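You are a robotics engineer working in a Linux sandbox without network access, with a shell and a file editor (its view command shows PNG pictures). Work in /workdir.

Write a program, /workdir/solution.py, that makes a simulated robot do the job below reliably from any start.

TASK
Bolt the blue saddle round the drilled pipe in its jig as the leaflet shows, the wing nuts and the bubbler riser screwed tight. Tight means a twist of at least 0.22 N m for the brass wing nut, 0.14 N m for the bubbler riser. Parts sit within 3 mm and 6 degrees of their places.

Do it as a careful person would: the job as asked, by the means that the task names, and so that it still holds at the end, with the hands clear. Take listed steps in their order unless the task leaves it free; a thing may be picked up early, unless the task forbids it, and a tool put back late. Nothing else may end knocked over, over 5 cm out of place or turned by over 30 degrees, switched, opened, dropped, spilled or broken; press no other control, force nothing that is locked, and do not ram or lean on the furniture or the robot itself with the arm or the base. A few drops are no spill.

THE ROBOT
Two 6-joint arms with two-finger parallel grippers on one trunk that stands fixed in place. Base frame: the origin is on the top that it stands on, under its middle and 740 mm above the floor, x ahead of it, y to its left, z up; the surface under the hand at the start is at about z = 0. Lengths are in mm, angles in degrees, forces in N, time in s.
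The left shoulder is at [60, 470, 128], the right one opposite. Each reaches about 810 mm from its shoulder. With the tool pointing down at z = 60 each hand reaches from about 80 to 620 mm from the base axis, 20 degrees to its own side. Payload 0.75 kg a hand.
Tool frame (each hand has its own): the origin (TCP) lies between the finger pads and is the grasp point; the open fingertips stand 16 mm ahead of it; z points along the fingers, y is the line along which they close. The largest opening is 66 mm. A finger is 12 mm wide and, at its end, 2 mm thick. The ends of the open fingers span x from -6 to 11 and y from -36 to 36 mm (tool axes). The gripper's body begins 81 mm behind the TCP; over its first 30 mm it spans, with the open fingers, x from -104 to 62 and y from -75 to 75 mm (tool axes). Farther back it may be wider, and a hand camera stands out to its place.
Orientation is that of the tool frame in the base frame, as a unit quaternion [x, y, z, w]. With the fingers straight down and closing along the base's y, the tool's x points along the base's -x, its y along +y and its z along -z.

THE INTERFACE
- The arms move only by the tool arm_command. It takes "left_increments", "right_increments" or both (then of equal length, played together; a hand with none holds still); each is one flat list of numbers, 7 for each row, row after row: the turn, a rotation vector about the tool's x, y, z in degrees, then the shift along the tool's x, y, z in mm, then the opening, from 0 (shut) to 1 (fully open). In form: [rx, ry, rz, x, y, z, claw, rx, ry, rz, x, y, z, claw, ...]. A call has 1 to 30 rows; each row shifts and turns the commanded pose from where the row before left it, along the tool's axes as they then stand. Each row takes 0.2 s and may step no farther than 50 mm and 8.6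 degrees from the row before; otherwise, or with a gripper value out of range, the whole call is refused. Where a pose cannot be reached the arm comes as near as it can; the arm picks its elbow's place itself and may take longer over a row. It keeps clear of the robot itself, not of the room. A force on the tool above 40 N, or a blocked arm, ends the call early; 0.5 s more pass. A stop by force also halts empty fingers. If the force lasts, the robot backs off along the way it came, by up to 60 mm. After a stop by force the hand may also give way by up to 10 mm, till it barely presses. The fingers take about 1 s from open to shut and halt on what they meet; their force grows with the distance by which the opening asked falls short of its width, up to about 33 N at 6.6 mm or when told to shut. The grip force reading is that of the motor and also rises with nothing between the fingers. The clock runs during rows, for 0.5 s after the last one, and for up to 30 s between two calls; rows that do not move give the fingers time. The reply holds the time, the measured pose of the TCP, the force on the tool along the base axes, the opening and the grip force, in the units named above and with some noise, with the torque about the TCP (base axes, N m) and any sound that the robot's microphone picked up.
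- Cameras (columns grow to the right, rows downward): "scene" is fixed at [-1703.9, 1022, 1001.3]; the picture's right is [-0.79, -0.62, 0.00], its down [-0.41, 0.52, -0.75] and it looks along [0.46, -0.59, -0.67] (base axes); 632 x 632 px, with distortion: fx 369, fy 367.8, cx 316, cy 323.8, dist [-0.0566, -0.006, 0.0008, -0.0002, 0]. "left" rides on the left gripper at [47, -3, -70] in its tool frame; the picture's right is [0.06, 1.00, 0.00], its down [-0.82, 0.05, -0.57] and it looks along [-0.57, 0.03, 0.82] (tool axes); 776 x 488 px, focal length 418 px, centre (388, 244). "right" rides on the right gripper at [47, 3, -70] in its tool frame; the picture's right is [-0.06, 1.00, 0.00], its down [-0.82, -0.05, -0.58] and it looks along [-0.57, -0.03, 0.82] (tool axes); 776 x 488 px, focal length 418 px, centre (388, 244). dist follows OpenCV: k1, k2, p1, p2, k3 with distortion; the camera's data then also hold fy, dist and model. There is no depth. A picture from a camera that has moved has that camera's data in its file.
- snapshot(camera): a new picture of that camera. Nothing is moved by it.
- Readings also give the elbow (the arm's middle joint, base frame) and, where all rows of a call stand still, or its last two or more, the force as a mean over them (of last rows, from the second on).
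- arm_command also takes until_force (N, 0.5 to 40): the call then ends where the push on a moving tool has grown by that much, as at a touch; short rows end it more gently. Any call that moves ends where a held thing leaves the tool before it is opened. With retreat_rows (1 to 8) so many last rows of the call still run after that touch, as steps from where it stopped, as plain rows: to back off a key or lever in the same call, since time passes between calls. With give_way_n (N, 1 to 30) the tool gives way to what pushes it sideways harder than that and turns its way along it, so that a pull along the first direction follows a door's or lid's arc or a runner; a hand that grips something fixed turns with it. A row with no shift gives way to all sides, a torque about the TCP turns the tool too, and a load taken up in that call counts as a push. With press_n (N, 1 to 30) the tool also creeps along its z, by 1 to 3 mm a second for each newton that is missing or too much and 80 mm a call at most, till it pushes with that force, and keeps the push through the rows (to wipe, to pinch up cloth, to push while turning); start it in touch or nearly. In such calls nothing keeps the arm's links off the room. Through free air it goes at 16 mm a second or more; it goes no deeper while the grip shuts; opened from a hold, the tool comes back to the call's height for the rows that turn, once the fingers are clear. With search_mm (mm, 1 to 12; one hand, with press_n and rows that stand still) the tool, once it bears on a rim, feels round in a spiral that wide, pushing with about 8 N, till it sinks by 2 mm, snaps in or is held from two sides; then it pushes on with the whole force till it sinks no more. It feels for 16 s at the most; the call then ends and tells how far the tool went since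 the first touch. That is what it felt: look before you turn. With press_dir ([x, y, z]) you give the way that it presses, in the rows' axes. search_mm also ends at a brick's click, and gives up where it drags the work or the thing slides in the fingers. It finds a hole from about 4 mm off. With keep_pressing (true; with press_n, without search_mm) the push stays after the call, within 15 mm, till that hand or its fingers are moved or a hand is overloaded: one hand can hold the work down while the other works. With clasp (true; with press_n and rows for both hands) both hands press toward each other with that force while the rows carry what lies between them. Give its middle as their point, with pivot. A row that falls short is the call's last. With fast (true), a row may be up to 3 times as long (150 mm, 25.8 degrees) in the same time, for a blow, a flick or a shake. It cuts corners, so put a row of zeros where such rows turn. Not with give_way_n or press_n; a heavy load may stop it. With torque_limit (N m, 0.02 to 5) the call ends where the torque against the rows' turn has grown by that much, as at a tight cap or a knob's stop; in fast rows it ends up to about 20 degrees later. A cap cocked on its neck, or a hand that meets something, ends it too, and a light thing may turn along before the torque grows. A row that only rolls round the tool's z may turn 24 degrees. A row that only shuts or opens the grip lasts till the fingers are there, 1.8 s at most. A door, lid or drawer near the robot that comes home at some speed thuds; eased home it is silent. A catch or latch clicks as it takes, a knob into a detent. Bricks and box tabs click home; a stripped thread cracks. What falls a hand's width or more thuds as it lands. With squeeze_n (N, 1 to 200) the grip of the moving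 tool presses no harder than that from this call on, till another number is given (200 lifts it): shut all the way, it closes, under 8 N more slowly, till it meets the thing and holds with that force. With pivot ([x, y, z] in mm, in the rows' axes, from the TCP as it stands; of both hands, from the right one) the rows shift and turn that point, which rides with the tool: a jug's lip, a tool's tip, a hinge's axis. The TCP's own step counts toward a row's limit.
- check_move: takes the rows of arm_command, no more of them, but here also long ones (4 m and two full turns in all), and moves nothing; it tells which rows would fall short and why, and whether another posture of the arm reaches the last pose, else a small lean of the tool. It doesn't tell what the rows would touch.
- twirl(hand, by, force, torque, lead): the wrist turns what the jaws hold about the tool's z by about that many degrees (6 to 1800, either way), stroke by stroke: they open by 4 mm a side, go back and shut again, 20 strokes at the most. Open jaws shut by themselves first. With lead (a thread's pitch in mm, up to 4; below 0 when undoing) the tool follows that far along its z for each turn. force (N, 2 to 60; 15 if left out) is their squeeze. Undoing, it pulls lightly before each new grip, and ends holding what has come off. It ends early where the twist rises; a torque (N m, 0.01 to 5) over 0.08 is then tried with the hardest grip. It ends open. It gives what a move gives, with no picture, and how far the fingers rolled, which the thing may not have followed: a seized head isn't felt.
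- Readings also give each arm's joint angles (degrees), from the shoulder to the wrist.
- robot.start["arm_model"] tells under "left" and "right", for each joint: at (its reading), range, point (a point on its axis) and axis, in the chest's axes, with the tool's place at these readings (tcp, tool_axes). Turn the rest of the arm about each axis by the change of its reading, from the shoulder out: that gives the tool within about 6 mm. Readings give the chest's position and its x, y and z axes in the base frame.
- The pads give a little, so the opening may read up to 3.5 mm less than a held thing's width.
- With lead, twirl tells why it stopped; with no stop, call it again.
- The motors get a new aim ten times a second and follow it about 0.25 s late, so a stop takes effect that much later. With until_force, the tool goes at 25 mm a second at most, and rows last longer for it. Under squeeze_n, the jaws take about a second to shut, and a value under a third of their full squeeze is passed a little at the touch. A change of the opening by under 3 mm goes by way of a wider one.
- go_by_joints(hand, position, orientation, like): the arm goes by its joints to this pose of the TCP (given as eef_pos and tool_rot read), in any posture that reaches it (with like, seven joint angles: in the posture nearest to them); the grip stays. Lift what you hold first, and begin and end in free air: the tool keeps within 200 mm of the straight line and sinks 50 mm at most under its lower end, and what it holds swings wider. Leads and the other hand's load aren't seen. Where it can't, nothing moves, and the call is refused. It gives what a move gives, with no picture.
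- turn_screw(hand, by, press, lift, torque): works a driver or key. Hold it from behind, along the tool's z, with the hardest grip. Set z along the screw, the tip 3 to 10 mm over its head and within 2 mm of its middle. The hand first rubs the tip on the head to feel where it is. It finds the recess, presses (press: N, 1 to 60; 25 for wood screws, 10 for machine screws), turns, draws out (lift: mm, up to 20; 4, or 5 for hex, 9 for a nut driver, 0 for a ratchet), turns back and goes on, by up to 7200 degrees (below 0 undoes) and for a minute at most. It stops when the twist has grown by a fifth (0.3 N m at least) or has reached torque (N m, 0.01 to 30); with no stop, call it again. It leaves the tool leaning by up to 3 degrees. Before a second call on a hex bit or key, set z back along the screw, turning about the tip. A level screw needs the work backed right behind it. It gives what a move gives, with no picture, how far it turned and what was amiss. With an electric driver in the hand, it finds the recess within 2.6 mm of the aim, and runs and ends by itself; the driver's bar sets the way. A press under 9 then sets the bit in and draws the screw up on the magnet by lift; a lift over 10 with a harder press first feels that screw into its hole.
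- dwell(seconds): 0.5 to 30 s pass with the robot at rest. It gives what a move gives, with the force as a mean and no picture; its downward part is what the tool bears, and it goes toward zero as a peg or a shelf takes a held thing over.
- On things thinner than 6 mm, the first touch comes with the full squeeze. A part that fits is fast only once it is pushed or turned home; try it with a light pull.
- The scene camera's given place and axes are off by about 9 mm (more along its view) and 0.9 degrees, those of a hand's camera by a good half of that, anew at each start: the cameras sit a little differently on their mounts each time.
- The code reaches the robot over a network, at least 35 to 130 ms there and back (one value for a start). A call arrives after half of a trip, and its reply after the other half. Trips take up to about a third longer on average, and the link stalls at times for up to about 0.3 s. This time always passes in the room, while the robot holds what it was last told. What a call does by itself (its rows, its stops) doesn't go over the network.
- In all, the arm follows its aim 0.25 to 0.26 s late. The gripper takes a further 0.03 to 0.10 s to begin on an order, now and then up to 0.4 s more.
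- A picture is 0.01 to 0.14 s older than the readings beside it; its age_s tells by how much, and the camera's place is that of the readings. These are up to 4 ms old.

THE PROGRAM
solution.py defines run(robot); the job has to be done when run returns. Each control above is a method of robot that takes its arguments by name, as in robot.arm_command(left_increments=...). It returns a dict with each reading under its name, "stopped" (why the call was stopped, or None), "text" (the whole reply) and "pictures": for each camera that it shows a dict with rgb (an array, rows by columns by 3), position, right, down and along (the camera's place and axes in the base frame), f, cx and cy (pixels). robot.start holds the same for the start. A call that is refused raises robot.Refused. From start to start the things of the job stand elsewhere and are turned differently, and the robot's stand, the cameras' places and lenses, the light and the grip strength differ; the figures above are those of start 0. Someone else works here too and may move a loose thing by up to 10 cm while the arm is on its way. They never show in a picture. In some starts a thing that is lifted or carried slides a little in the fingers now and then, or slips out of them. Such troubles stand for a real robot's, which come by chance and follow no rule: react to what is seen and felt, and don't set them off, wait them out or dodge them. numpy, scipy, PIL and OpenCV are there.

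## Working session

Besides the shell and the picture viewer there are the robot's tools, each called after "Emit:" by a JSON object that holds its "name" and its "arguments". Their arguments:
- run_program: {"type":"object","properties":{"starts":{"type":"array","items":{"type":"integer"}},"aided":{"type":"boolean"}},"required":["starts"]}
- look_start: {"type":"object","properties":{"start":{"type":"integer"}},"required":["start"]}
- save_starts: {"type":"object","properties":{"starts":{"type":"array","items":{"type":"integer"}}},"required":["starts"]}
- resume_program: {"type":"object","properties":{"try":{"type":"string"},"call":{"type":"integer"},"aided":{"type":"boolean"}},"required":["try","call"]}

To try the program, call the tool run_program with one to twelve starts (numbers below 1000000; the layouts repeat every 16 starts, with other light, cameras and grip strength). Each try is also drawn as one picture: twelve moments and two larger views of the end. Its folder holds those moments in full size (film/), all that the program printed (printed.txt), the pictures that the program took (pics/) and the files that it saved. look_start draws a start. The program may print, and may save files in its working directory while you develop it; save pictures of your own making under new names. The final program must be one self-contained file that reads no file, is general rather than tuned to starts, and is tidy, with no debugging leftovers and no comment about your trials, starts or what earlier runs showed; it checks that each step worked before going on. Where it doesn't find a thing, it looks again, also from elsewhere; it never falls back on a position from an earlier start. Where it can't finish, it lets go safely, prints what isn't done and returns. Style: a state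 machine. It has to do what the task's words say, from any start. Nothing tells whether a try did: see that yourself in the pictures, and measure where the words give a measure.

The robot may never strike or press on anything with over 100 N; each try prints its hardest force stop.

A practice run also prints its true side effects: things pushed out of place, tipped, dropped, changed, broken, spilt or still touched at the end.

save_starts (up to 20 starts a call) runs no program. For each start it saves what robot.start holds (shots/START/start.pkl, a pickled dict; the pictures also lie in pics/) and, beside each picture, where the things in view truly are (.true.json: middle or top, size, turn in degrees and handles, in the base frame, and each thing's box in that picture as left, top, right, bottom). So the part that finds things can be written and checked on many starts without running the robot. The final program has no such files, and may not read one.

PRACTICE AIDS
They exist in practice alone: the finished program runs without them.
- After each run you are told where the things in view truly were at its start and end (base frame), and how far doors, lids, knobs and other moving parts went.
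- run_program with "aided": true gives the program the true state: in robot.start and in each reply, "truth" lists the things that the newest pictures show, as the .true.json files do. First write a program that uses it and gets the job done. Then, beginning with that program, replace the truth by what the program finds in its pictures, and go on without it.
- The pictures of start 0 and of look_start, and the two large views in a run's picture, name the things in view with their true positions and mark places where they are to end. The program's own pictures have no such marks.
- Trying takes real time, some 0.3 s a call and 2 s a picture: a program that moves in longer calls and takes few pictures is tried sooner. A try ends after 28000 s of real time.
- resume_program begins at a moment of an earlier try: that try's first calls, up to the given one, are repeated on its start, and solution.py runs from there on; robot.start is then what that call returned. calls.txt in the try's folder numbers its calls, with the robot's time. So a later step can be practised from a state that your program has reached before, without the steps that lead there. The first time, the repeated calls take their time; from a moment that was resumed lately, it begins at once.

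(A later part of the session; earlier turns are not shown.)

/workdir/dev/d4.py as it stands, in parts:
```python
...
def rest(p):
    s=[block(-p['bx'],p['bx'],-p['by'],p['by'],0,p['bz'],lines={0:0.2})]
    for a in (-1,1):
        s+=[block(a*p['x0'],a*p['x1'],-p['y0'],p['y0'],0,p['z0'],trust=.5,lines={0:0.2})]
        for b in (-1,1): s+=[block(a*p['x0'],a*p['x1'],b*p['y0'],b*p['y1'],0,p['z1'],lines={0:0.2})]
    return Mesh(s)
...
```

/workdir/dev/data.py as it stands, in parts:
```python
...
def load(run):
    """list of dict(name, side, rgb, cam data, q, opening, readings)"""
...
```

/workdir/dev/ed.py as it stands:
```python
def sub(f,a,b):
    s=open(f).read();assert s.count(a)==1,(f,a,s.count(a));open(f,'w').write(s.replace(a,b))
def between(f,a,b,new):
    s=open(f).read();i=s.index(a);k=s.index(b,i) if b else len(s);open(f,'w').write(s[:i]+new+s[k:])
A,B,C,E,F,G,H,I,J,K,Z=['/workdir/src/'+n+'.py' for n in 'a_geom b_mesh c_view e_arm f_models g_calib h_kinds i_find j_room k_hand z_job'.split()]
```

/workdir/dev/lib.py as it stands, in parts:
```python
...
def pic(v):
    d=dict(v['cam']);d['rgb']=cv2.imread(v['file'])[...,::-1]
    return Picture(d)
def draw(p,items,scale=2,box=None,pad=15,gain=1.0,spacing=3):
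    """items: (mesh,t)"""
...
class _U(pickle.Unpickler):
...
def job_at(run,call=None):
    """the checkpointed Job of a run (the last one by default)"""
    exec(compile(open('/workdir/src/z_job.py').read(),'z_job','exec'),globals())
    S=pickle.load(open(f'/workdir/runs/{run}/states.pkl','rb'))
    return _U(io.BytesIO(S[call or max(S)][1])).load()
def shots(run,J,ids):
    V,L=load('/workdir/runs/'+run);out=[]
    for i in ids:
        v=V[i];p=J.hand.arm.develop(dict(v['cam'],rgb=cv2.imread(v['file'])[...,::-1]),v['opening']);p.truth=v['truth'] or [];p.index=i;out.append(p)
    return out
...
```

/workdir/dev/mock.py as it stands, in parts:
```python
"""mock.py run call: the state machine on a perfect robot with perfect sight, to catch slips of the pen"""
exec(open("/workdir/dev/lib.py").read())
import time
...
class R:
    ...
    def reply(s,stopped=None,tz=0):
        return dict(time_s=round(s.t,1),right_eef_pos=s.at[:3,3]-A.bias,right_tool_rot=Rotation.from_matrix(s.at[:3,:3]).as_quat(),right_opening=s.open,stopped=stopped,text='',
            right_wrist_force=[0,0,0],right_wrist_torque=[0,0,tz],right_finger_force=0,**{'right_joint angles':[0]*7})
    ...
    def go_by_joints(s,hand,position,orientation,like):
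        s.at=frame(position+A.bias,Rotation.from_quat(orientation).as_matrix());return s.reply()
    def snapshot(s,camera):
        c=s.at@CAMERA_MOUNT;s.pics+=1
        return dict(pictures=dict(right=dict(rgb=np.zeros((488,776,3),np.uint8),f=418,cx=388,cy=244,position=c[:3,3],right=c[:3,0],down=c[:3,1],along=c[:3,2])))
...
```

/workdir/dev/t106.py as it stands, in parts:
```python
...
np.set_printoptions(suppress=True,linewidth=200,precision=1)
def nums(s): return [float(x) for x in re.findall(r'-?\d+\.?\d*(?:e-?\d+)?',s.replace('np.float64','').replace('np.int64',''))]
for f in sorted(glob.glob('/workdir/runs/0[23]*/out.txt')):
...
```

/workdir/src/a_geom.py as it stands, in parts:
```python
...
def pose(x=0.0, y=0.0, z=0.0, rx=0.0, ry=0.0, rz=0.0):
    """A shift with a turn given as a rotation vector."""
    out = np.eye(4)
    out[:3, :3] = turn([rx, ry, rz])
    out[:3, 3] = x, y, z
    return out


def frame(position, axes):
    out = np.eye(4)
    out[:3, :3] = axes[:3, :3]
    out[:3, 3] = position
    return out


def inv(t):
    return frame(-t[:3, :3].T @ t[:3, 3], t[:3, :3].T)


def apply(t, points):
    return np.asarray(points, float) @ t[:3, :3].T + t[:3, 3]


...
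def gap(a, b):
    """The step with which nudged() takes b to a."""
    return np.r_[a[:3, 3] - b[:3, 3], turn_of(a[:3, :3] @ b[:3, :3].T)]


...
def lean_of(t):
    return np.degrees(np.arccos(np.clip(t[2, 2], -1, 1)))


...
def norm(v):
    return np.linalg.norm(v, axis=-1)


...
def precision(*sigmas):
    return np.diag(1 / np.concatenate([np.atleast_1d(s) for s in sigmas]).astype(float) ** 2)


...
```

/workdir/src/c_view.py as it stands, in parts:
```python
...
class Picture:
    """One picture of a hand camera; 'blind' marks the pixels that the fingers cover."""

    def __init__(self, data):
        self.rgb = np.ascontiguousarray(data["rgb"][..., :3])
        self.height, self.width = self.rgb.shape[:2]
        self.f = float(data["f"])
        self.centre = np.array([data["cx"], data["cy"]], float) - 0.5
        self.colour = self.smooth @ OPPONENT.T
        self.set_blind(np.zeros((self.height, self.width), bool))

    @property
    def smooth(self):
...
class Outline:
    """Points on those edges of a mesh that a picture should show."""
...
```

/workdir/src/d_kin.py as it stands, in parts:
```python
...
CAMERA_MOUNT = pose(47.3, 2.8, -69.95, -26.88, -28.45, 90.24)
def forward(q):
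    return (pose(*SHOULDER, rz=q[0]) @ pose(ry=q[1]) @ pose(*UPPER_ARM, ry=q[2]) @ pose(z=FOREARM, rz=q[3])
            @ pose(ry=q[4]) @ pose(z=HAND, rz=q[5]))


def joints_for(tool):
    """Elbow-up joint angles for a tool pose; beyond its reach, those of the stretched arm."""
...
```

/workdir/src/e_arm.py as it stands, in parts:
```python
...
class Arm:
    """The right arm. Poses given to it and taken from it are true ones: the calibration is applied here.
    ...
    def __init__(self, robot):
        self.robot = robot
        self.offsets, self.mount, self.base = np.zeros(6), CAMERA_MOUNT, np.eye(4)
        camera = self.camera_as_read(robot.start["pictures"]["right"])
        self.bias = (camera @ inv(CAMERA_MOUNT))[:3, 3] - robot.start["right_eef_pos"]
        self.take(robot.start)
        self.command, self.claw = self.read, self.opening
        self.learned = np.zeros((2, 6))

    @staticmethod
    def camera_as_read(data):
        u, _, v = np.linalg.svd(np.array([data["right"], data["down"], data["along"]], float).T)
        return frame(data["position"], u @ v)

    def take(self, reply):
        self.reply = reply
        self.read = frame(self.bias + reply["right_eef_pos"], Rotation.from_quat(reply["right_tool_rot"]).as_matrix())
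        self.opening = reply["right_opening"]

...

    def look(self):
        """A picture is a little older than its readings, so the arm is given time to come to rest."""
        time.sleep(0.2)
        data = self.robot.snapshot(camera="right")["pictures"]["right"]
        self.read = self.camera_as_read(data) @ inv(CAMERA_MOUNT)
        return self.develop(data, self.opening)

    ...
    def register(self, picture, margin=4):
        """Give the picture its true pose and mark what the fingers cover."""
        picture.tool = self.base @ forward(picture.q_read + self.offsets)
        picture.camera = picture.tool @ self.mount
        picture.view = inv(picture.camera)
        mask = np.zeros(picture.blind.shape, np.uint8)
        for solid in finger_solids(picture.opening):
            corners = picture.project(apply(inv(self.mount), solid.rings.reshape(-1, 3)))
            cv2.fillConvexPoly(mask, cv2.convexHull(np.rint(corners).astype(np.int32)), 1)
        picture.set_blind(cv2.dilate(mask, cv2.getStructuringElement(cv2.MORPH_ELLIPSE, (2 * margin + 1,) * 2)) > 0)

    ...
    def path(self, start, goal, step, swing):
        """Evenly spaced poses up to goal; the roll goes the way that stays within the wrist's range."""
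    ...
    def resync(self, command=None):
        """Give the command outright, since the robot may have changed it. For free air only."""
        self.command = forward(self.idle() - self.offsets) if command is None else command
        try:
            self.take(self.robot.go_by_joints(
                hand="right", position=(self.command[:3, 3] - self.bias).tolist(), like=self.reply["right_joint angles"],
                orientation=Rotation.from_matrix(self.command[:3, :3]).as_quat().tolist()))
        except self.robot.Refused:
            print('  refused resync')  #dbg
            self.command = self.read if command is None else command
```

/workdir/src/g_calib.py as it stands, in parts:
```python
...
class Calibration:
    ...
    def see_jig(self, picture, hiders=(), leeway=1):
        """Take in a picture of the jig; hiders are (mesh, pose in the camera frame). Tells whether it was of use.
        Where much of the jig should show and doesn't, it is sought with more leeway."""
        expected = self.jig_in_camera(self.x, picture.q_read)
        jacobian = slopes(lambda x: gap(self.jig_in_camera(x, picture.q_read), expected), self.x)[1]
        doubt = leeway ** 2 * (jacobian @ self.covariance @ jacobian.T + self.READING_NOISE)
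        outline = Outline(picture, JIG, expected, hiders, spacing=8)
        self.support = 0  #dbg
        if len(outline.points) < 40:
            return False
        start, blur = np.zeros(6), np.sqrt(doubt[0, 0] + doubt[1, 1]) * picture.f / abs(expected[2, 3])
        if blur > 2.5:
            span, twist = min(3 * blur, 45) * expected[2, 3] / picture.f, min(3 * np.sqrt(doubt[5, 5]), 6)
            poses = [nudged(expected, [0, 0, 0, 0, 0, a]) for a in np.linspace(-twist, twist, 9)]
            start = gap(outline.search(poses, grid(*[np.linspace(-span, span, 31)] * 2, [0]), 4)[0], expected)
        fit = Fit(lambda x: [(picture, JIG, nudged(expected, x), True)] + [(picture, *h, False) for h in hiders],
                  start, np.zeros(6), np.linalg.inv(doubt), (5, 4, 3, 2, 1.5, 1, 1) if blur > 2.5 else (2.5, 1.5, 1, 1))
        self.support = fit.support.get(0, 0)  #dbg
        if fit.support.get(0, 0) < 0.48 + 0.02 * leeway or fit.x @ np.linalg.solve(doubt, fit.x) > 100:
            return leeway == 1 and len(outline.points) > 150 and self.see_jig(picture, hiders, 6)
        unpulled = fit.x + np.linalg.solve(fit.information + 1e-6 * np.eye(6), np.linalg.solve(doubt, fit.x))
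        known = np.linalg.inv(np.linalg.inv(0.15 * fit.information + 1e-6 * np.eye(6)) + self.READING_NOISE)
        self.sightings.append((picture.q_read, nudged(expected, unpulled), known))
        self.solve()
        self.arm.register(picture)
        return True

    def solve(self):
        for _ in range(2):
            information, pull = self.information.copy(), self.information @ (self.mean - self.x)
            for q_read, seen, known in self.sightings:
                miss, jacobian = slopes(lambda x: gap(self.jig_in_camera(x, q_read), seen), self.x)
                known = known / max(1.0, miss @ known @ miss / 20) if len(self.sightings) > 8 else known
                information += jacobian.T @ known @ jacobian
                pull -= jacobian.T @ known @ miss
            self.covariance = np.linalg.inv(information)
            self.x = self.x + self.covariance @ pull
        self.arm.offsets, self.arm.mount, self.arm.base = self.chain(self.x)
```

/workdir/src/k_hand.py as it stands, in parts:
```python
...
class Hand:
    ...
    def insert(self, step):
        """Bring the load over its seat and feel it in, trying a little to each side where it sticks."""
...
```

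View /workdir/v/a.png

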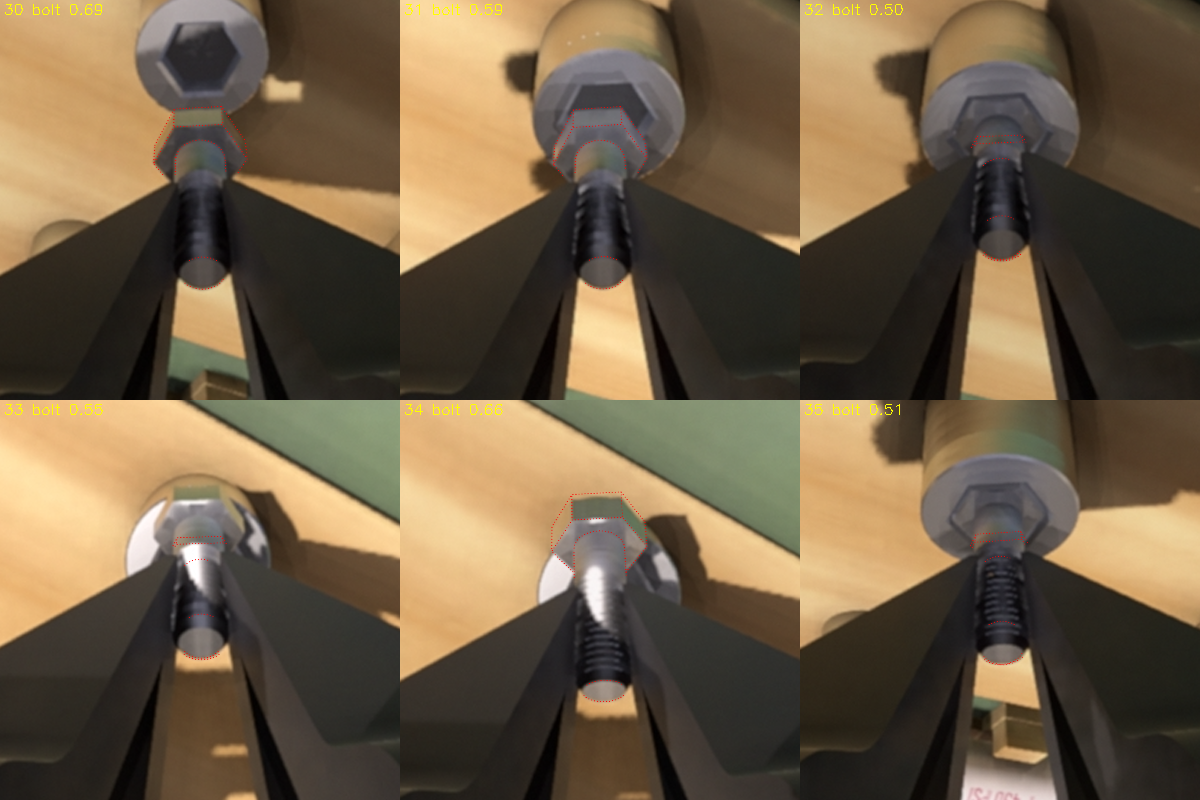

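```bash
cd /workdir/dev; cat build.py; grep -n "fits" -B3 -A12 $(ls *.py | grep -v "^t[0-9]" | xargs grep -l "fits.pkl" | head -1) | head -70; cat t104.py t105.py | head -60
```

```text
import glob,sys,pickle,base64,zlib
"""build.py final | dev [files] [run@call]"""
parts=[open(f).read().strip('\n') for f in sorted(glob.glob('/workdir/src/*.py'))]
s='\n\n\n'.join(parts)+'\n'
if sys.argv[1]=='final': s=''.join(l for l in s.splitlines(True) if not l.rstrip().endswith('#dbg'))
else:
    for f in sys.argv[2:]:
        if '@' in f:
            run,call=f.split('@');st=pickle.load(open(f'/workdir/runs/{run}/states.pkl','rb'))[int(call)]
            s+=f"\nCALL0={call}\nSTATE={base64.b64encode(zlib.compress(st[1])).decode()!r}\n";print('state',st[0])
        else: s+='\n\n'+open(f).read()
    s+=open('/workdir/dev/wrap.py').read()
compile(s,'solution.py','exec')
open('/workdir/solution.py','w').write(s)
1-from lib import *
2:"""f1.py run kindname [scale] [which...]: draw the logged fits"""
3:run='/workdir/runs/'+sys.argv[1];V,L=load(run);F=pickle.load(open(run+'/fits.pkl','rb'))
4-K={k.name:k for k in globals().values() if isinstance(k,Kind)}
5-ims=[];sc=float(sys.argv[3]) if len(sys.argv)>3 else 3;first=int(sys.argv[4]) if len(sys.argv)>4 else 0;n=int(sys.argv[5]) if len(sys.argv)>5 else 12
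6-for name,views,merit,_ in F:
7-    i,t,t0=views[-1]
8-    if name.endswith(sys.argv[2]) and i>=first:
9-        p=pic(V[i]);k=K[name];c=p.project(apply(t,k.middle));r=max(30,1.5*k.size*p.f/apply(t,k.middle)[2])
10-        im=draw(p,[(k.mesh,t)],sc,[c[0]-r,c[1]-r,c[0]+r,c[1]+r],gain=1.3,spacing=5)
11-        if im.size:
12-            im=cv2.resize(im,(260,260),interpolation=cv2.INTER_AREA);cv2.putText(im,f'{i} {merit:.2f}',(3,14),0,.5,(0,255,255),1);ims.append(im)
13-sheet(ims[:n],min(n,4 if n<=12 else 6),1)
from lib import *
import re,glob
out=[]
for run in sorted(glob.glob('/workdir/runs/0[23]*')):
    try: L=pickle.load(open(run+'/log.pkl','rb'))
    except Exception: continue
    last=None
    for i,(n,k,r) in enumerate(L):
        if n=='go_by_joints': last=frame(k['position'],Rotation.from_quat(k['orientation']).as_matrix())
        if n in('arm_command','check_move') and 'right_increments' in k and last is not None:
            t=last.copy()
            for row in np.reshape(k['right_increments'],(-1,7)): p=t;t=t@pose(*row[3:6],*row[:3])
            if n=='arm_command':
                last=t if not(r.get('stopped') or 'out of reach' in r['text']) else frame(r['right_eef_pos'],Rotation.from_quat(r['right_tool_rot']).as_matrix())
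            else:
                N=len(k['right_increments'])//7
                m=re.search(rf"row {N}: the arm would meet the robot's body; short by ([\d.]+)",r['text'])
                ok='every row' in r['text']
                if m or ok: out.append((run[-11:],i,t,float(m[1]) if m else 0))
pickle.dump(out,open('/workdir/dev/keepout.pkl','wb'))
for run,i,t,s in out:
    if norm(t[:2,3]-SHOULDER[:2])<175 and (s or run=='031_start52') and i<600:
        b=pose(z=s)@t
        print(run,i,s,(t[:3,3]-SHOULDER*[1,1,0]).round(),round(norm(t[:2,3]-SHOULDER[:2])),'z',round(b[2,3]),t[:3,2].round(2),t[:3,1].round(2),joints_for(b).round())
from lib import *
import lib
run='031_start52';J=job_at(run,460);H=J.hand;A=H.arm
t=[t for t in H.things if t.kind is NUTS and t.seat is None][0];sp=Space(H.others(t));it=Space([t])
KO=Space([Thing(Mesh([lathe([(113,0),(113,80)],48)]),pose(*SHOULDER[:2]))])
rows=[]
for g in t.grips():
    tool=t.pose@g.tool
    a=awkwardness(A,tool,tool@pose(z=-HOVER));c=sp.crowding(tool,g.opening)
    cmd=forward(A.joints(tool)-A.offsets)
    P=np.concatenate([apply(cmd,s.rings.reshape(-1,3)) for s in finger_solids(g.opening)]);P=P[P[:,2]<82]
    if np.isfinite(a+c) and it.gaps(tool,hand_solids(g.width+3)).min()>.2: rows.append((round(g.cost+a+c,1),np.array(g.angles),g.point,g.depth,round(norm(P[:,:2]-SHOULDER[:2]).min(),1)))
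for r in sorted(rows,key=lambda r:r[0])[:24]: print(*r)
```

```bash
cd /workdir/dev; cat wrap.py; cat > /tmp/e1.py <<'E'
import sys;sys.path.insert(0,'/workdir/dev')
from ed import *
between(E,'''        camera = self.camera_as_read(robot.start["pictures"]["right"])''','''        self.take(robot.start)''','''        self.skew, self.skew_weight = np.array([0, 0, -0.7, 0, 0, 0]), precision(16, 16, 0.1, 24, 24, 24)
''')
between(E,'''    @staticmethod
    def camera_as_read''','''    def take(''','')
sub(E,'frame(self.bias + reply["right_eef_pos"], ','frame(reply["right_eef_pos"], ')
sub(E,'(self.command[:3, 3] - self.bias).tolist()','self.command[:3, 3].tolist()')
between(E,'''    def look(self):''','''        picture.camera = picture.tool''','''    def reading_for(self, picture):
        """The hand's reading that goes with a picture. The camera's given place is a little askew to it,
        partly along the base's axes and partly along the hand's."""
        return pose(*-self.skew[:3]) @ picture.given @ inv(CAMERA_MOUNT) @ pose(*-self.skew[3:])

    def look(self):
        """A picture is a little older than its readings, so the arm is given time to come to rest."""
        time.sleep(0.2)
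        picture = Picture(self.robot.snapshot(camera="right")["pictures"]["right"], self.opening)
        levers = np.c_[np.eye(3), self.read[:3, :3]]
        self.skew_weight += levers.T @ levers
        self.skew += np.linalg.solve(self.skew_weight, gap(self.reading_for(picture), self.read)[:3] @ levers)
        self.read = self.reading_for(picture)
        self.register(picture)
        return picture

    def register(self, picture, margin=4):
        """Give the picture its true pose and mark what the fingers cover."""
        picture.q_read = joints_for(self.reading_for(picture))
        picture.tool = self.base @ forward(picture.q_read + self.offsets)
''')
sub(C,'''    """One picture of a hand camera; 'blind' marks the pixels that the fingers cover."""

    def __init__(self, data):
''','''    """One picture of a hand camera, taken with the fingers at some opening; 'blind' marks the pixels that they cover."""

    def __init__(self, data, opening):
        u, _, v = np.linalg.svd(np.array([data["right"], data["down"], data["along"]], float).T)
        self.given, self.opening = frame(data["position"], u @ v), opening
''')
sub(G,'self.sightings.append((picture.q_read, nudged','self.sightings.append((picture.given, nudged')
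sub(G,'''            for q_read, seen, known in self.sightings:
''','''            for given, seen, known in self.sightings:
                q_read = joints_for(self.arm.reading_for(given))
''')
sub(E,'''    def reading_for(self, picture):
        """The hand's reading that goes with a picture. The camera's given place is a little askew to it,
        partly along the base's axes and partly along the hand's."""
        return pose(*-self.skew[:3]) @ picture.given @''','''    def reading_for(self, camera):
        """The hand's reading that goes with a given place of the camera. The two are a little askew,
        partly along the base's axes and partly along the hand's; each picture tells more of that."""
        return pose(*-self.skew[:3]) @ camera @''')
s=open(E).read().replace('self.reading_for(picture)','self.reading_for(picture.given)');open(E,'w').write(s)
E
python3 /tmp/e1.py; sed -n 38,92p ../src/e_arm.py
```

```text
# ======== dev wrapper
import pickle, contextlib, traceback, io, base64, zlib, sys, time as _time
np.set_printoptions(suppress=True, linewidth=200, precision=2)
class Log:
    def __init__(s,r): s.r=r; s.start=r.start; s.log=[('start',{},s.strip(r.start))]; s.Refused=r.Refused; s.n=0; s.shots=0; s.fits=[]; s.states={}; s.last_truth=r.start.get('truth') or []
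    def strip(s,d): return {k:({c:{a:b for a,b in p.items() if a!='rgb'} for c,p in v.items()} if k=='pictures' else v) for k,v in d.items()}
    def __getattr__(s,n):
        if n.startswith('__'): raise AttributeError(n)
        def f(**kw):
            s.n+=1
            d=getattr(s.r,n)(**kw); s.log.append((n,kw,s.strip(d))); s.shots+=n=='snapshot'
            if d.get('truth'): s.last_truth=d['truth']
            if d.get('stopped') or 'out of reach' in d['text'] or d.get('sound') or d.get('sounds'): print('   !',s.n,d.get('stopped'),[l for l in d['text'].split('\n') if not l.startswith(('left_','right_','chest','time'))])
            return d
        return f
_look=Arm.look
def _look2(s):
    p=_look(s);p.index=LOG.shots-1;return p
Arm.look=_look2
_refine=refine
def refine(pictures,thing,*a,**k):
    r=_refine(pictures,thing,*a,**k)
    LOG.fits.append((thing.kind.name,[(getattr(p,'index',-1),p.view@r.pose,p.view@thing.pose) for p in pictures],r.merit,r.pose));return r
def _shared():
    out={k:v for k,v in globals().items() if isinstance(v,(Mesh,Kind))}
    return {**out,'LOG':LOG}
class _P(pickle.Pickler):
    def persistent_id(s,o):
        if isinstance(o,(Mesh,Kind,Log)): return next((('g',k) for k,v in _shared().items() if v is o),None)
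        if isinstance(o,type) and globals().get(o.__name__) is o and o.__module__==Arm.__module__: return ('g',o.__name__)
        if isinstance(o,Picture): return ('g','_nothing')
_nothing=None
class _U(pickle.Unpickler):
    def persistent_load(s,k): return globals()[k[1]]
def checkpoint(name,obj):
    b=io.BytesIO();_P(b).dump(obj);LOG.states[CALL0+LOG.n]=(name,b.getvalue());print(f'== {name} @ call {CALL0+LOG.n} shot {LOG.shots}')
def restored():
    return _U(io.BytesIO(zlib.decompress(base64.b64decode(STATE)))).load()
def truth(name):
    return [(o['centre'],o['yaw'],o['tilt'],o['foot_top_z']) for o in LOG.last_truth if o['name'].endswith(name)]
CALL0=globals().get('CALL0',0);STATE=globals().get('STATE')
_body=globals().get('body') or run
def run(robot):
    robot=Log(robot);globals()['LOG']=robot;t0=_time.process_time()
    try:
        with open('out.txt','w') as f, contextlib.redirect_stdout(f):
            try: _body(robot)
            except Exception: traceback.print_exc(file=f); print('CRASH',traceback.format_exc()[-200:])
    finally:
        pickle.dump(robot.log,open('log.pkl','wb'));pickle.dump(robot.fits,open('fits.pkl','wb'));pickle.dump(robot.states,open('states.pkl','wb'))
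    print(''.join(open('out.txt').readlines()[-2:])[-300:],'cpu',round(_time.process_time()-t0))

    The joints stick, so each is commanded past its goal by a lead that depends on the way it moves.
    """

    def __init__(self, robot):
        self.robot = robot
        self.offsets, self.mount, self.base = np.zeros(6), CAMERA_MOUNT, np.eye(4)
        self.skew, self.skew_weight = np.array([0, 0, -0.7, 0, 0, 0]), precision(16, 16, 0.1, 24, 24, 24)
        self.take(robot.start)
        self.command, self.claw = self.read, self.opening
        self.learned = np.zeros((2, 6))

    def take(self, reply):
        self.reply = reply
        self.read = frame(reply["right_eef_pos"], Rotation.from_quat(reply["right_tool_rot"]).as_matrix())
        self.opening = reply["right_opening"]

    @property
    def q(self):
        return joints_for(self.read) + self.offsets

    @property
    def tool(self):
        return self.base @ forward(self.q)

    def joints(self, tool):
        return joints_for(inv(self.base) @ tool)

    def reading_for(self, camera):
        """The hand's reading that goes with a given place of the camera. The two are a little askew,
        partly along the base's axes and partly along the hand's; each picture tells more of that."""
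        return pose(*-self.skew[:3]) @ camera @ inv(CAMERA_MOUNT) @ pose(*-self.skew[3:])

    def look(self):
        """A picture is a little older than its readings, so the arm is given time to come to rest."""
        time.sleep(0.2)
        picture = Picture(self.robot.snapshot(camera="right")["pictures"]["right"], self.opening)
        levers = np.c_[np.eye(3), self.read[:3, :3]]
        self.skew_weight += levers.T @ levers
        self.skew += np.linalg.solve(self.skew_weight, gap(self.reading_for(picture.given), self.read)[:3] @ levers)
        self.read = self.reading_for(picture.given)
        self.register(picture)
        return picture

    def register(self, picture, margin=4):
        """Give the picture its true pose and mark what the fingers cover."""
        picture.q_read = joints_for(self.reading_for(picture.given))
        picture.tool = self.base @ forward(picture.q_read + self.offsets)
        picture.camera = picture.tool @ self.mount
        picture.view = inv(picture.camera)
        mask = np.zeros(picture.blind.shape, np.uint8)
        for solid in finger_solids(picture.opening):
            corners = picture.project(apply(inv(self.mount), solid.rings.reshape(-1, 3)))
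            cv2.fillConvexPoly(mask, cv2.convexHull(np.rint(corners).astype(np.int32)), 1)
        picture.set_blind(cv2.dilate(mask, cv2.getStructuringElement(cv2.MORPH_ELLIPSE, (2 * margin + 1,) * 2)) > 0)
```

```bash
cd /workdir/dev; python3 - <<'E'
from ed import *
L='/workdir/dev/lib.py'
sub(L,"    return Picture(d)\n","    return Picture(d,v.get('opening',66))\ndef _develop(self,data,opening):\n    p=Picture(data,opening);self.register(p);return p\nArm.develop=_develop\nArm.camera_as_read=staticmethod(camT)\n")
sub(L,"    return _U(io.BytesIO(S[call or max(S)][1])).load()\n","""    J=_U(io.BytesIO(S[call or max(S)][1])).load();A=J.hand.arm
    if not hasattr(A,'skew'):
        A.skew=np.zeros(6);A.skew_weight=np.eye(6)*1e9;C=J.hand.calibration
        C.sightings=[(forward(q)@CAMERA_MOUNT,a,b) for q,a,b in C.sightings]
    return J
""")
M='/workdir/dev/mock.py'
sub(M,"s.at[:3,3]-A.bias","s.at[:3,3]");sub(M,"position+A.bias","position")
E
cat > t114.py <<'E'
from lib import *
import lib,sys,time
time.sleep=lambda s:0
for run in sys.argv[1:]:
    V,L=load('/workdir/runs/'+run)
    class R:
        start=L[0][2]
        def snapshot(s,camera): return dict(pictures=dict(right=dict(s.v['cam'],rgb=np.zeros((488,776,3),np.uint8))))
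    r=R();A=Arm(r);A.register=lambda p:0;miss=[]
    for k,v in enumerate(V):
        r.v=v;A.take(v['read']);b=A.read;A.look();miss.append(gap(A.read,b)[:3])
        if k in(0,12,19,40,len(V)-1): print(run,k,A.skew)
    print(np.mean(miss[20:],0),np.std(miss[20:],0))
E
python3 t114.py 033_start47 026_start16 033_start51 028_start34; python3 mock.py 020_start3 42 | tail -2
```

```text
033_start47 0 [-0.86 -0.55 -0.7   2.03  0.68  1.24]
033_start47 12 [-0.96  0.23 -0.7   2.17  0.14  1.48]
033_start47 19 [-1.    0.14 -0.7   2.13  0.11  1.51]
033_start47 40 [-1.03  0.05 -0.7   2.11  0.03  1.54]
033_start47 196 [-1.07 -0.01 -0.7   2.09  0.02  1.48]
[-0.01 -0.03  0.04] [0.17 0.2  0.33]
026_start16 0 [ 0.45  0.66 -0.7  -2.16  0.2   2.44]
026_start16 12 [ 0.41  0.97 -0.7  -1.88 -0.06  2.25]
026_start16 19 [ 0.36  0.93 -0.7  -1.89 -0.13  2.23]
026_start16 40 [ 0.37  0.9  -0.7  -1.83 -0.11  2.29]
026_start16 270 [ 0.41  0.92 -0.69 -1.8  -0.1   2.33]
[ 0.02  0.02 -0.  ] [0.21 0.24 0.21]
033_start51 0 [ 0.14  0.15 -0.7  -0.46 -0.01 -0.09]
033_start51 12 [ 0.93  0.89 -0.7  -0.03  0.17 -0.09]
033_start51 19 [ 0.87  0.83 -0.7  -0.06  0.08 -0.12]
033_start51 40 [ 0.85  0.72 -0.7  -0.07  0.02  0.01]
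033_start51 152 [ 0.86  0.68 -0.7  -0.08  0.    0.04]
[ 0.02 -0.05 -0.06] [0.19 0.18 0.35]
028_start34 0 [-0.35 -0.18 -0.7   0.85  0.34 -0.19]
028_start34 12 [-0.48 -0.42 -0.7  -0.12  0.08 -0.17]
028_start34 19 [-0.49 -0.44 -0.7  -0.09 -0.01 -0.23]
028_start34 40 [-0.52 -0.5  -0.7  -0.06 -0.06 -0.18]
028_start34 174 [-0.52 -0.54 -0.68 -0.05 -0.03 -0.16]
[-0.02 -0.05 -0.02] [0.2  0.2  0.32]
Done: the saddle is bolted round the pipe; the wing nuts and the riser are tight.
338 96 17.53746795654297
```

```bash
cd /workdir/dev; cat > t115.py <<'E'
from lib import *
import lib,sys,glob
K={k.name:k for k in globals().values() if isinstance(k,Kind)}
ims=[]
for f in sorted(glob.glob('/workdir/runs/0[23]*/fits.pkl')):
    run=f.split('/')[-2]
    if run<'025' or 'slid?' not in open(f.replace('fits.pkl','out.txt')).read(): continue
    F=pickle.load(open(f,'rb'));V,L=load('/workdir/runs/'+run)
    if not V or not os.path.exists(V[0]['file']): continue
    J=job_at(run)
    for a,b,c in zip(F,F[1:],F[2:]):
        if a[0]==b[0]==c[0] and len(a[1])==len(b[1])==len(c[1])==1 and a[1][0][0]==b[1][0][0]==c[1][0][0] and a[2]<.5 and V[a[1][0][0]]['opening']<52 and norm(a[1][0][2][:3,3])<140:
            i=a[1][0][0];p=shots(run,J,[i])[0];k=K[a[0]];out=[]
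            for h in (a,max(b,c,key=lambda h:h[2])):
                t=h[1][0][1];o=Outline(p,k.mesh,t,(),3.0);out.append((round(h[2],2),round(o.weights.sum()*3),round(lean_of(p.camera@t)),round(apply(p.camera@t,k.middle)[2],1)))
            m=apply(p.camera@a[1][0][1],k.middle)
            tr=[(o['tilt'],o['centre'][2]) for o in p.truth if o['name'].endswith(k.name.split()[-1]) and norm(np.array(o['centre'])-m)<30]
            take=out[1][0]>out[0][0]+.08
            print(run,i,k.name,*out,'truth',tr,'TAKE' if take else '',[round((o[0]-.2)*o[1]) for o in out],gap(h[1][0][1],a[1][0][1]).round(0))
E
python3 t115.py 2>&1 | sed 's/np.float64//g' | cut -c1-190
```

```text
025_start26 59 saddle outlet ((0.2), 1775, 3, (49.8)) ((0.7), 1689, 16, (51.5)) truth [] TAKE [0, 844] [  0.   7.  -1. -13.  -0.   3.]
025_start26 75 washer ((0.4), 277, 1, (98.2)) ((0.39), 276, 1, (100.5)) truth []  [55, 52] [-0.  0. -3.  1. -0.  0.]
025_start26 76 washer ((0.41), 275, 3, (73.6)) ((0.42), 275, 0, (75.3)) truth []  [58, 60] [ 0.  0. -2.  3. -1.  1.]
025_start26 77 washer ((0.41), 277, 2, (57.5)) ((0.4), 271, 1, (57.7)) truth []  [58, 54] [ 0.  0. -0.  0.  0. -1.]
025_start28 32 bolt ((0.49), 313, 5, (49.9)) ((0.52), 136, 36, (56.2)) truth []  [91, 44] [  1.  15.   6. -41.   2.   1.]
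025_start30 25 bolt ((0.49), 159, 1, (51.0)) ((0.54), 107, 11, (42.1)) truth []  [46, 36] [  1.   5.  13. -11.   2.  -1.]
026_start16 29 bolt ((0.42), 279, 0, (45.3)) ((0.63), 289, 1, (43.4)) truth [] TAKE [61, 124] [ 0. -2. -0. -1.  0.  0.]
026_start16 58 grommet ((0.41), 304, 2, (38.6)) ((0.71), 335, 1, (37.6)) truth [] TAKE [64, 171] [-0. -1. -0. -3.  2. -2.]
026_start16 76 washer ((0.37), 230, 0, (93.4)) ((0.37), 223, 12, (93.8)) truth []  [39, 38] [  0.   0.  -0. -12.   0.   1.]
026_start16 77 washer ((0.39), 228, 0, (71.0)) ((0.39), 219, 10, (71.3)) truth []  [43, 42] [  0.   0.  -0. -10.   0.   1.]
026_start16 78 washer ((0.39), 227, 1, (70.3)) ((0.39), 231, 7, (70.3)) truth []  [43, 44] [-0.  0. -0. -6.  0.  0.]
026_start16 79 washer ((0.39), 224, 0, (71.1)) ((0.39), 231, 7, (71.3)) truth []  [43, 44] [-0.  0. -0. -6.  0.  1.]
026_start16 80 washer ((0.4), 221, 1, (60.4)) ((0.4), 221, 2, (60.4)) truth []  [44, 44] [ 0.  0. -0. -1.  0. -0.]
026_start41 22 bolt ((0.3), 186, 3, (43.9)) ((0.29), 309, 26, (35.6)) truth []  [19, 28] [  2.  -2.   7. -23.   5.   2.]
026_start41 23 bolt ((0.28), 204, 3, (84.2)) ((0.42), 272, 27, (77.5)) truth [] TAKE [16, 60] [ -2.  -0.   6. -24.  -2.  -0.]
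026_start41 24 bolt ((0.38), 265, 3, (58.2)) ((0.34), 162, 30, (58.1)) truth []  [48, 23] [  1.  16.   0. -30.   1.   2.]
026_start41 25 bolt ((0.42), 261, 2, (52.4)) ((0.34), 164, 38, (54.6)) truth []  [57, 23] [  1.  20.  -3. -39.  -0.   3.]
026_start41 29 bolt ((0.19), 280, 3, (44.2)) ((0.48), 176, 24, (48.0)) truth [] TAKE [-3, 49] [ -0.  16.   9. -26.  -0.   1.]
026_start41 30 bolt ((0.12), 176, 2, (87.5)) ((0.32), 212, 15, (89.6)) truth [] TAKE [-14, 25] [ -0. -13.  -9.  18.  -1.   3.]
026_start41 31 bolt ((0.27), 176, 1, (62.1)) ((0.37), 213, 17, (64.4)) truth [] TAKE [12, 36] [ -1. -13.  -9.  18.  -1.  -2.]
026_start41 32 bolt ((0.21), 202, 2, (50.2)) ((0.48), 192, 7, (58.3)) truth [] TAKE [2, 54] [-0.  3. -9. -5.  3. -1.]
026_start41 34 bolt ((0.46), 214, 1, (61.3)) ((0.54), 243, 3, (65.4)) truth []  [56, 83] [-0. -1. -5.  1. -2.  1.]
026_start41 126 bolt ((0.33), 192, 1, (45.8)) ((0.32), 199, 7, (54.1)) truth []  [25, 24] [ 0.  3. -8. -6.  0.  1.]
026_start41 127 bolt ((0.39), 187, 1, (82.6)) ((0.37), 81, 37, (89.3)) truth []  [36, 14] [  0.  13.  -3. -37.   1.   1.]
026_start41 128 bolt ((0.44), 179, 1, (60.2)) ((0.46), 213, 12, (61.8)) truth []  [43, 55] [  1.  -1.  -3. -12.  -2.   5.]
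026_start41 129 bolt ((0.48), 183, 2, (51.7)) ((0.37), 161, 24, (49.9)) truth []  [51, 27] [  1.   5.   4. -25.   1.   1.]
026_start42 60 saddle outlet ((0.22), 1919, 2, (51.3)) ((0.77), 1737, 21, (52.4)) truth [] TAKE [38, 990] [  0.   9.  -1. -19.   1.   3.]
026_start53 91 grommet ((0.46), 561, 54, (36.1)) ((0.64), 565, 54, (37.1)) truth [] TAKE [146, 249] [-0.  0. -1. -0. -1.  1.]
028_start32 32 bolt ((0.45), 322, 2, (49.2)) ((0.61), 327, 7, (50.4)) truth [] TAKE [80, 134] [ 0.  0. -2.  6.  0.  0.]
028_start32 60 saddle outlet ((0.29), 1707, 2, (110.5)) ((0.69), 1905, 19, (112.6)) truth [] TAKE [154, 933] [  1.   9.   2. -17.   2.  -3.]
028_start34 24 bolt ((0.42), 158, 1, (61.5)) ((0.47), 157, 1, (59.0)) truth []  [35, 42] [ 0. -1.  2.  1. -0. -1.]
028_start34 25 bolt ((0.38), 159, 2, (51.5)) ((0.38), 106, 10, (44.0)) truth []  [29, 19] [  1.   5.  12. -11.   1.  -0.]
028_start34 51 grommet ((0.43), 323, 2, (103.3)) ((0.48), 324, 1, (104.5)) truth []  [74, 91] [ 0.  1. -1. -3.  1. -0.]
028_start34 52 grommet ((0.46), 319, 0, (80.3)) ((0.44), 342, 3, (78.0)) truth []  [83, 82] [-0.  1.  2. -3. -0.  1.]
028_start34 53 grommet ((0.5), 325, 1, (79.6)) ((0.48), 350, 4, (77.0)) truth []  [98, 98] [-0.  1.  3. -3. -1.  1.]
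028_start34 55 grommet ((0.47), 328, 0, (79.5)) ((0.49), 325, 3, (78.0)) truth []  [89, 94] [-0.  0.  2. -2. -0.  1.]
028_start34 57 grommet ((0.48), 320, 1, (67.8)) ((0.53), 323, 1, (66.4)) truth []  [90, 107] [ 0.  0.  1. -2. -0.  0.]
028_start34 68 grommet ((0.49), 408, 11, (94.1)) ((0.61), 432, 6, (97.0)) truth [] TAKE [118, 177] [ 0.  2. -2. -8. -0.  1.]
028_start34 125 saddle outlet ((0.18), 2324, 4, (114.4)) ((0.26), 1860, 16, (108.5)) truth []  [-46, 112] [ -0.   9.   9. -19.  -1.  -1.]
028_start34 126 saddle outlet ((0.23), 2263, 2, (94.5)) ((0.57), 1853, 14, (89.8)) truth [] TAKE [68, 686] [ -1.   7.   7. -16.  -1.  -1.]
028_start36 81 washer ((0.46), 243, 1, (98.7)) ((0.48), 249, 6, (99.1)) truth []  [63, 70] [-0.  0. -0. -5.  2. -1.]
028_start36 82 washer ((0.47), 241, 2, (72.4)) ((0.5), 244, 7, (72.6)) truth []  [65, 73] [ 0.  0. -0. -6.  1. -1.]
028_start36 83 washer ((0.46), 244, 1, (59.5)) ((0.45), 241, 7, (60.1)) truth []  [63, 60] [ 0.  0. -1. -7.  1. -1.]
028_start46 69 washer ((0.41), 253, 0, (72.2)) ((0.43), 243, 13, (71.5)) truth []  [53, 56] [ -0.   0.   1. -13.   2.  -1.]
028_start57 83 saddle outlet ((0.25), 2376, 3, (114.3)) ((0.49), 1935, 14, (109.9)) truth [] TAKE [119, 561] [ -1.   7.   7. -16.  -1.   1.]
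028_start57 84 saddle outlet ((0.47), 1916, 0, (91.4)) ((0.47), 1922, 0, (91.3)) truth []  [517, 519] [ 1. -0.  0.  0.  1.  0.]
028_start69 76 grommet ((0.29), 318, 53, (42.3)) ((0.68), 322, 55, (42.9)) truth [] TAKE [29, 155] [-1.  2. -0. -0. -3.  4.]
028_start69 86 grommet ((0.26), 345, 56, (39.5)) ((0.5), 329, 58, (39.6)) truth [] TAKE [21, 99] [-0.  3.  6. -2. -1.  1.]
030_start35 65 bolt ((0.34), 212, 98, (33.1)) ((0.39), 201, 97, (31.3)) truth [(96, 34.0)]  [30, 38] [ 0. -0.  3. -1. -0. -0.]
030_start35 66 bolt ((0.46), 208, 99, (31.4)) ((0.46), 213, 98, (30.9)) truth [(98, 32.0)]  [54, 55] [-0. -0.  1. -0.  0. -0.]
030_start35 83 bolt ((0.47), 280, 96, (30.6)) ((0.46), 274, 96, (30.0)) truth [(96, 31.0)]  [76, 71] [ 0. -0.  1. -0.  0.  0.]
030_start35 105 bolt ((0.35), 110, 1, (51.4)) ((0.45), 90, 20, (39.9)) truth [(0, 51.0)] TAKE [16, 22] [ 0. -5. 13. 19. -0. -1.]
030_start35 106 bolt ((0.41), 99, 1, (61.2)) ((0.45), 90, 4, (60.7)) truth [(14, 71.0)]  [21, 22] [-1. -5.  0. -3. -1.  1.]
030_start35 143 grommet ((0.48), 411, 0, (35.1)) ((0.48), 434, 3, (37.8)) truth [(1, 35.0)]  [115, 122] [-0.  1. -3. -3. -1.  0.]
030_start39 70 grommet ((0.21), 286, 67, (36.2)) ((0.74), 286, 62, (29.7)) truth [(64, 31.0)] TAKE [3, 154] [ 3.  1.  7.  5.  3. -8.]
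030_start39 89 saddle outlet ((0.21), 1844, 3, (115.3)) ((0.78), 1737, 28, (116.9)) truth [(28, 118.0)] TAKE [18, 1007] [ -1.  15.   1. -25.  -1.   2.]
030_start43 68 washer ((0.44), 281, 1, (94.0)) ((0.44), 270, 9, (94.6)) truth [(1, 95.0)]  [67, 65] [-0. -0. -1.  7. -1.  1.]
030_start43 69 washer ((0.43), 274, 3, (71.6)) ((0.44), 278, 5, (70.4)) truth [(1, 73.0)]  [63, 67] [-0. -0.  1. -8. -1.  1.]
030_start43 70 washer ((0.37), 281, 2, (58.7)) ((0.41), 274, 12, (59.2)) truth [(3, 59.0)]  [48, 58] [  0.   0.  -0. -10.  -0.   1.]
030_start49 85 washer ((0.46), 264, 1, (47.5)) ((0.46), 262, 3, (47.0)) truth [(0, 49.0)]  [69, 68] [ 0. -0.  1. -1. -1.  1.]
030_start49 87 washer ((0.44), 264, 2, (70.9)) ((0.43), 267, 18, (66.3)) truth [(2, 72.0)]  [63, 61] [  0.  -0.   5. -20.   2.   1.]
030_start49 88 washer ((0.34), 265, 1, (59.5)) ((0.36), 268, 4, (61.3)) truth [(3, 60.0)]  [37, 43] [-0. -0. -2. -3.  0.  0.]
030_start49 92 washer ((0.43), 270, 1, (46.6)) ((0.45), 272, 4, (46.1)) truth [(0, 47.0)]  [62, 68] [ 0. -0.  1. -3. -0.  0.]
030_start49 93 washer ((0.34), 270, 0, (97.7)) ((0.34), 270, 8, (99.3)) truth [(1, 98.0)]  [38, 38] [-0.  0. -2.  8. -0. -0.]
030_start49 94 washer ((0.35), 267, 2, (72.8)) ((0.31), 277, 26, (69.9)) truth [(1, 73.0)]  [40, 30] [  0.  -0.   3. -28.   2.   0.]
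030_start49 95 washer ((0.34), 270, 4, (58.5)) ((0.36), 285, 11, (57.7)) truth [(1, 59.0)]  [38, 46] [ 0. -0.  1. -7. -1.  2.]
031_start45 127 pipe ((0.44), 1880, 2, (93.0)) ((0.34), 1922, 4, (87.5)) truth [(16, 102.0)]  [451, 269] [-1. -2.  6. -3. -1. -2.]
031_start45 129 pipe ((0.5), 1891, 1, (49.9)) ((0.58), 1959, 2, (47.2)) truth [(20, 59.0)]  [567, 744] [ 1.  0.  3. -3.  0.  1.]
031_start48 25 bolt ((0.44), 181, 3, (50.3)) ((0.36), 100, 15, (41.8)) truth [(2, 51.0)]  [43, 16] [  0.   8.  15. -18.  -0.   1.]
031_start48 60 saddle outlet ((0.19), 1871, 1, (114.6)) ((0.7), 1981, 16, (114.1)) truth [(16, 115.0)] TAKE [-19, 990] [ -2.   7.   2. -15.  -2.  -3.]
031_start48 68 washer ((0.38), 251, 2, (96.6)) ((0.39), 242, 16, (98.0)) truth [(1, 98.0)]  [45, 46] [  0.   0.  -1. -14.   1.  -0.]
031_start48 69 washer ((0.39), 245, 2, (72.8)) ((0.4), 244, 14, (73.8)) truth [(3, 74.0)]  [47, 49] [ -0.   0.  -1. -12.   1.   0.]
031_start48 70 washer ((0.43), 241, 1, (58.7)) ((0.44), 250, 5, (59.4)) truth [(6, 60.0)]  [55, 60] [-0. -0. -1.  5. -1.  0.]
031_start52 67 grommet ((0.28), 286, 116, (37.4)) ((0.55), 310, 107, (37.3)) truth [(108, 38.0)] TAKE [23, 109] [-1. -0.  4.  9. -2.  2.]
031_start52 150 wing nut ((0.09), 404, 3, (39.1)) ((0.33), 303, 36, (24.4)) truth [(34, 32.0)] TAKE [-44, 39] [  2.   8.  15. -39.   5.  -0.]
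031_start52 151 wing nut ((0.04), 422, 4, (33.6)) ((0.21), 171, 37, (25.1)) truth [(74, 23.0)] TAKE [-68, 2] [ -0.  15.  12. -33.  -4.   6.]
031_start54 50 grommet ((0.45), 385, 3, (41.4)) ((0.46), 387, 2, (40.8)) truth [(2, 41.0)]  [96, 101] [-0. -0.  1.  1. -1.  0.]
031_start56 37 lower saddle half ((0.5), 1520, 2, (89.0)) ((0.88), 1587, 4, (87.4)) truth [(4, 88.0)] TAKE [456, 1079] [-0. -1.  1.  3. -1. -1.]
031_start56 87 wing nut ((0.43), 522, 2, (105.1)) ((0.75), 511, 1, (102.1)) truth [(1, 102.0)] TAKE [120, 281] [ 0. -2.  2.  2.  0.  0.]
033_start47 86 washer ((0.25), 271, 7, (59.8)) ((0.36), 249, 31, (60.4)) truth [(59, 63.0)] TAKE [14, 40] [ 0.  0. -1. 24. -1.  0.]
033_start47 87 washer ((0.25), 248, 1, (70.3)) ((0.36), 230, 41, (74.2)) truth [(90, 72.0)] TAKE [12, 37] [ 1.  7.  3. 39. -1. -3.]
033_start47 88 washer ((0.15), 221, 2, (69.4)) ((0.59), 132, 41, (68.0)) truth [(85, 67.0)] TAKE [-11, 51] [-1. -1.  1. 42. -4.  3.]
033_start50 73 washer ((0.39), 253, 2, (98.1)) ((0.4), 257, 6, (98.0)) truth [(1, 99.0)]  [48, 51] [-0.  0.  0. -5. -0.  1.]
033_start50 74 washer ((0.49), 265, 1, (72.6)) ((0.49), 252, 6, (72.3)) truth [(1, 74.0)]  [77, 73] [-0.  0.  0. -5. -1.  1.]
033_start50 75 washer ((0.43), 259, 1, (59.9)) ((0.43), 258, 3, (60.3)) truth [(3, 60.0)]  [60, 59] [ 0.  0. -0.  2. -0. -0.]
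033_start50 80 washer ((0.49), 254, 2, (99.9)) ((0.5), 253, 11, (99.1)) truth [(2, 100.0)]  [74, 76] [ -0.   0.   1. -10.  -1.   2.]
033_start50 82 washer ((0.44), 251, 1, (60.5)) ((0.44), 252, 1, (60.7)) truth [(2, 61.0)]  [60, 60] [ 0.  0. -0.  0.  0. -1.]
033_start51 75 grommet ((0.4), 336, 174, (94.3)) ((0.52), 253, 154, (96.0)) truth [(9, 97.0)] TAKE [67, 81] [ 0.  3. -2. 22. -2. -0.]
033_start51 112 washer ((0.49), 277, 2, (43.7)) ((0.51), 295, 8, (43.8)) truth [(1, 45.0)]  [80, 91] [ 0.  0. -0. -7.  0.  0.]
033_start51 113 washer ((0.5), 274, 1, (92.4)) ((0.59), 278, 3, (91.3)) truth [(1, 93.0)] TAKE [82, 108] [ 0. -0.  1. -4.  0.  0.]
033_start55 63 saddle outlet ((0.22), 1736, 4, (113.9)) ((0.45), 1707, 23, (113.0)) truth [(26, 116.0)] TAKE [35, 427] [ -1.  13.   4. -21.  -1.   0.]
033_start55 64 saddle outlet ((0.46), 1729, 1, (92.1)) ((0.48), 1721, 1, (92.0)) truth [(3, 96.0)]  [450, 482] [ 0. -0.  0. -0.  0. -0.]
033_start55 65 saddle outlet ((0.5), 1720, 0, (84.4)) ((0.5), 1719, 1, (84.4)) truth [(3, 88.0)]  [516, 516] [ 0. -0.  0. -0.  0. -0.]
033_start55 66 saddle outlet ((0.44), 1720, 1, (71.4)) ((0.46), 1719, 1, (73.8)) truth [(2, 75.0)]  [413, 447] [-1.  1. -2. -1. -0.  0.]
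033_start55 85 wing nut ((0.41), 542, 2, (106.3)) ((0.7), 523, 4, (100.6)) truth [(4, 102.0)] TAKE [114, 261] [ 0. -2.  6. -5.  1.  1.]
033_start68 25 bolt ((0.45), 220, 2, (50.2)) ((0.42), 211, 1, (47.7)) truth [(2, 51.0)]  [55, 46] [ 0.  0.  4. -1. -0.  1.]
033_start68 32 bolt ((0.39), 250, 4, (49.9)) ((0.5), 126, 21, (54.5)) truth [(2, 51.0)] TAKE [48, 38] [ -0.  10.   2. -26.  -0.   0.]
033_start68 34 bolt ((0.29), 125, 3, (58.4)) ((0.66), 303, 39, (59.8)) truth [(40, 60.0)] TAKE [11, 139] [ -1. -10.  -9.  36.  -1.  -1.]
033_start68 35 bolt ((0.35), 313, 4, (50.2)) ((0.51), 131, 34, (57.0)) truth [(2, 51.0)] TAKE [47, 41] [  1.  13.   4. -38.   2.   1.]
033_start68 36 bolt ((0.34), 132, 2, (57.4)) ((0.61), 205, 5, (65.3)) truth [(9, 53.0)] TAKE [18, 84] [ -0.  -3. -11.   8.  -1.   1.]
033_start68 37 bolt ((0.27), 215, 2, (51.2)) ((0.38), 373, 5, (46.3)) truth [(55, 49.0)] TAKE [15, 67] [-0. -7.  1. -7.  1. -0.]
033_start68 84 bolt ((0.34), 105, 102, (31.3)) ((0.34), 31, 131, (33.5)) truth [(102, 31.0)]  [15, 4] [ 1. 14.  8. 28. -1. -2.]
033_start68 99 bolt ((0.45), 176, 100, (31.7)) ((0.45), 144, 109, (33.0)) truth [(98, 35.0)]  [44, 36] [ 0.  1. -4. -9.  0.  0.]
033_start68 100 bolt ((0.4), 146, 97, (29.4)) ((0.4), 141, 127, (36.7)) truth [(95, 33.0)]  [29, 28] [ -2.   3. -15. -30.  -1.   5.]
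033_start68 134 bolt ((0.46), 321, 2, (51.3)) ((0.46), 321, 2, (51.3)) truth [(2, 53.0)]  [83, 83] [-0.  0. -0.  0.  0. -0.]
```

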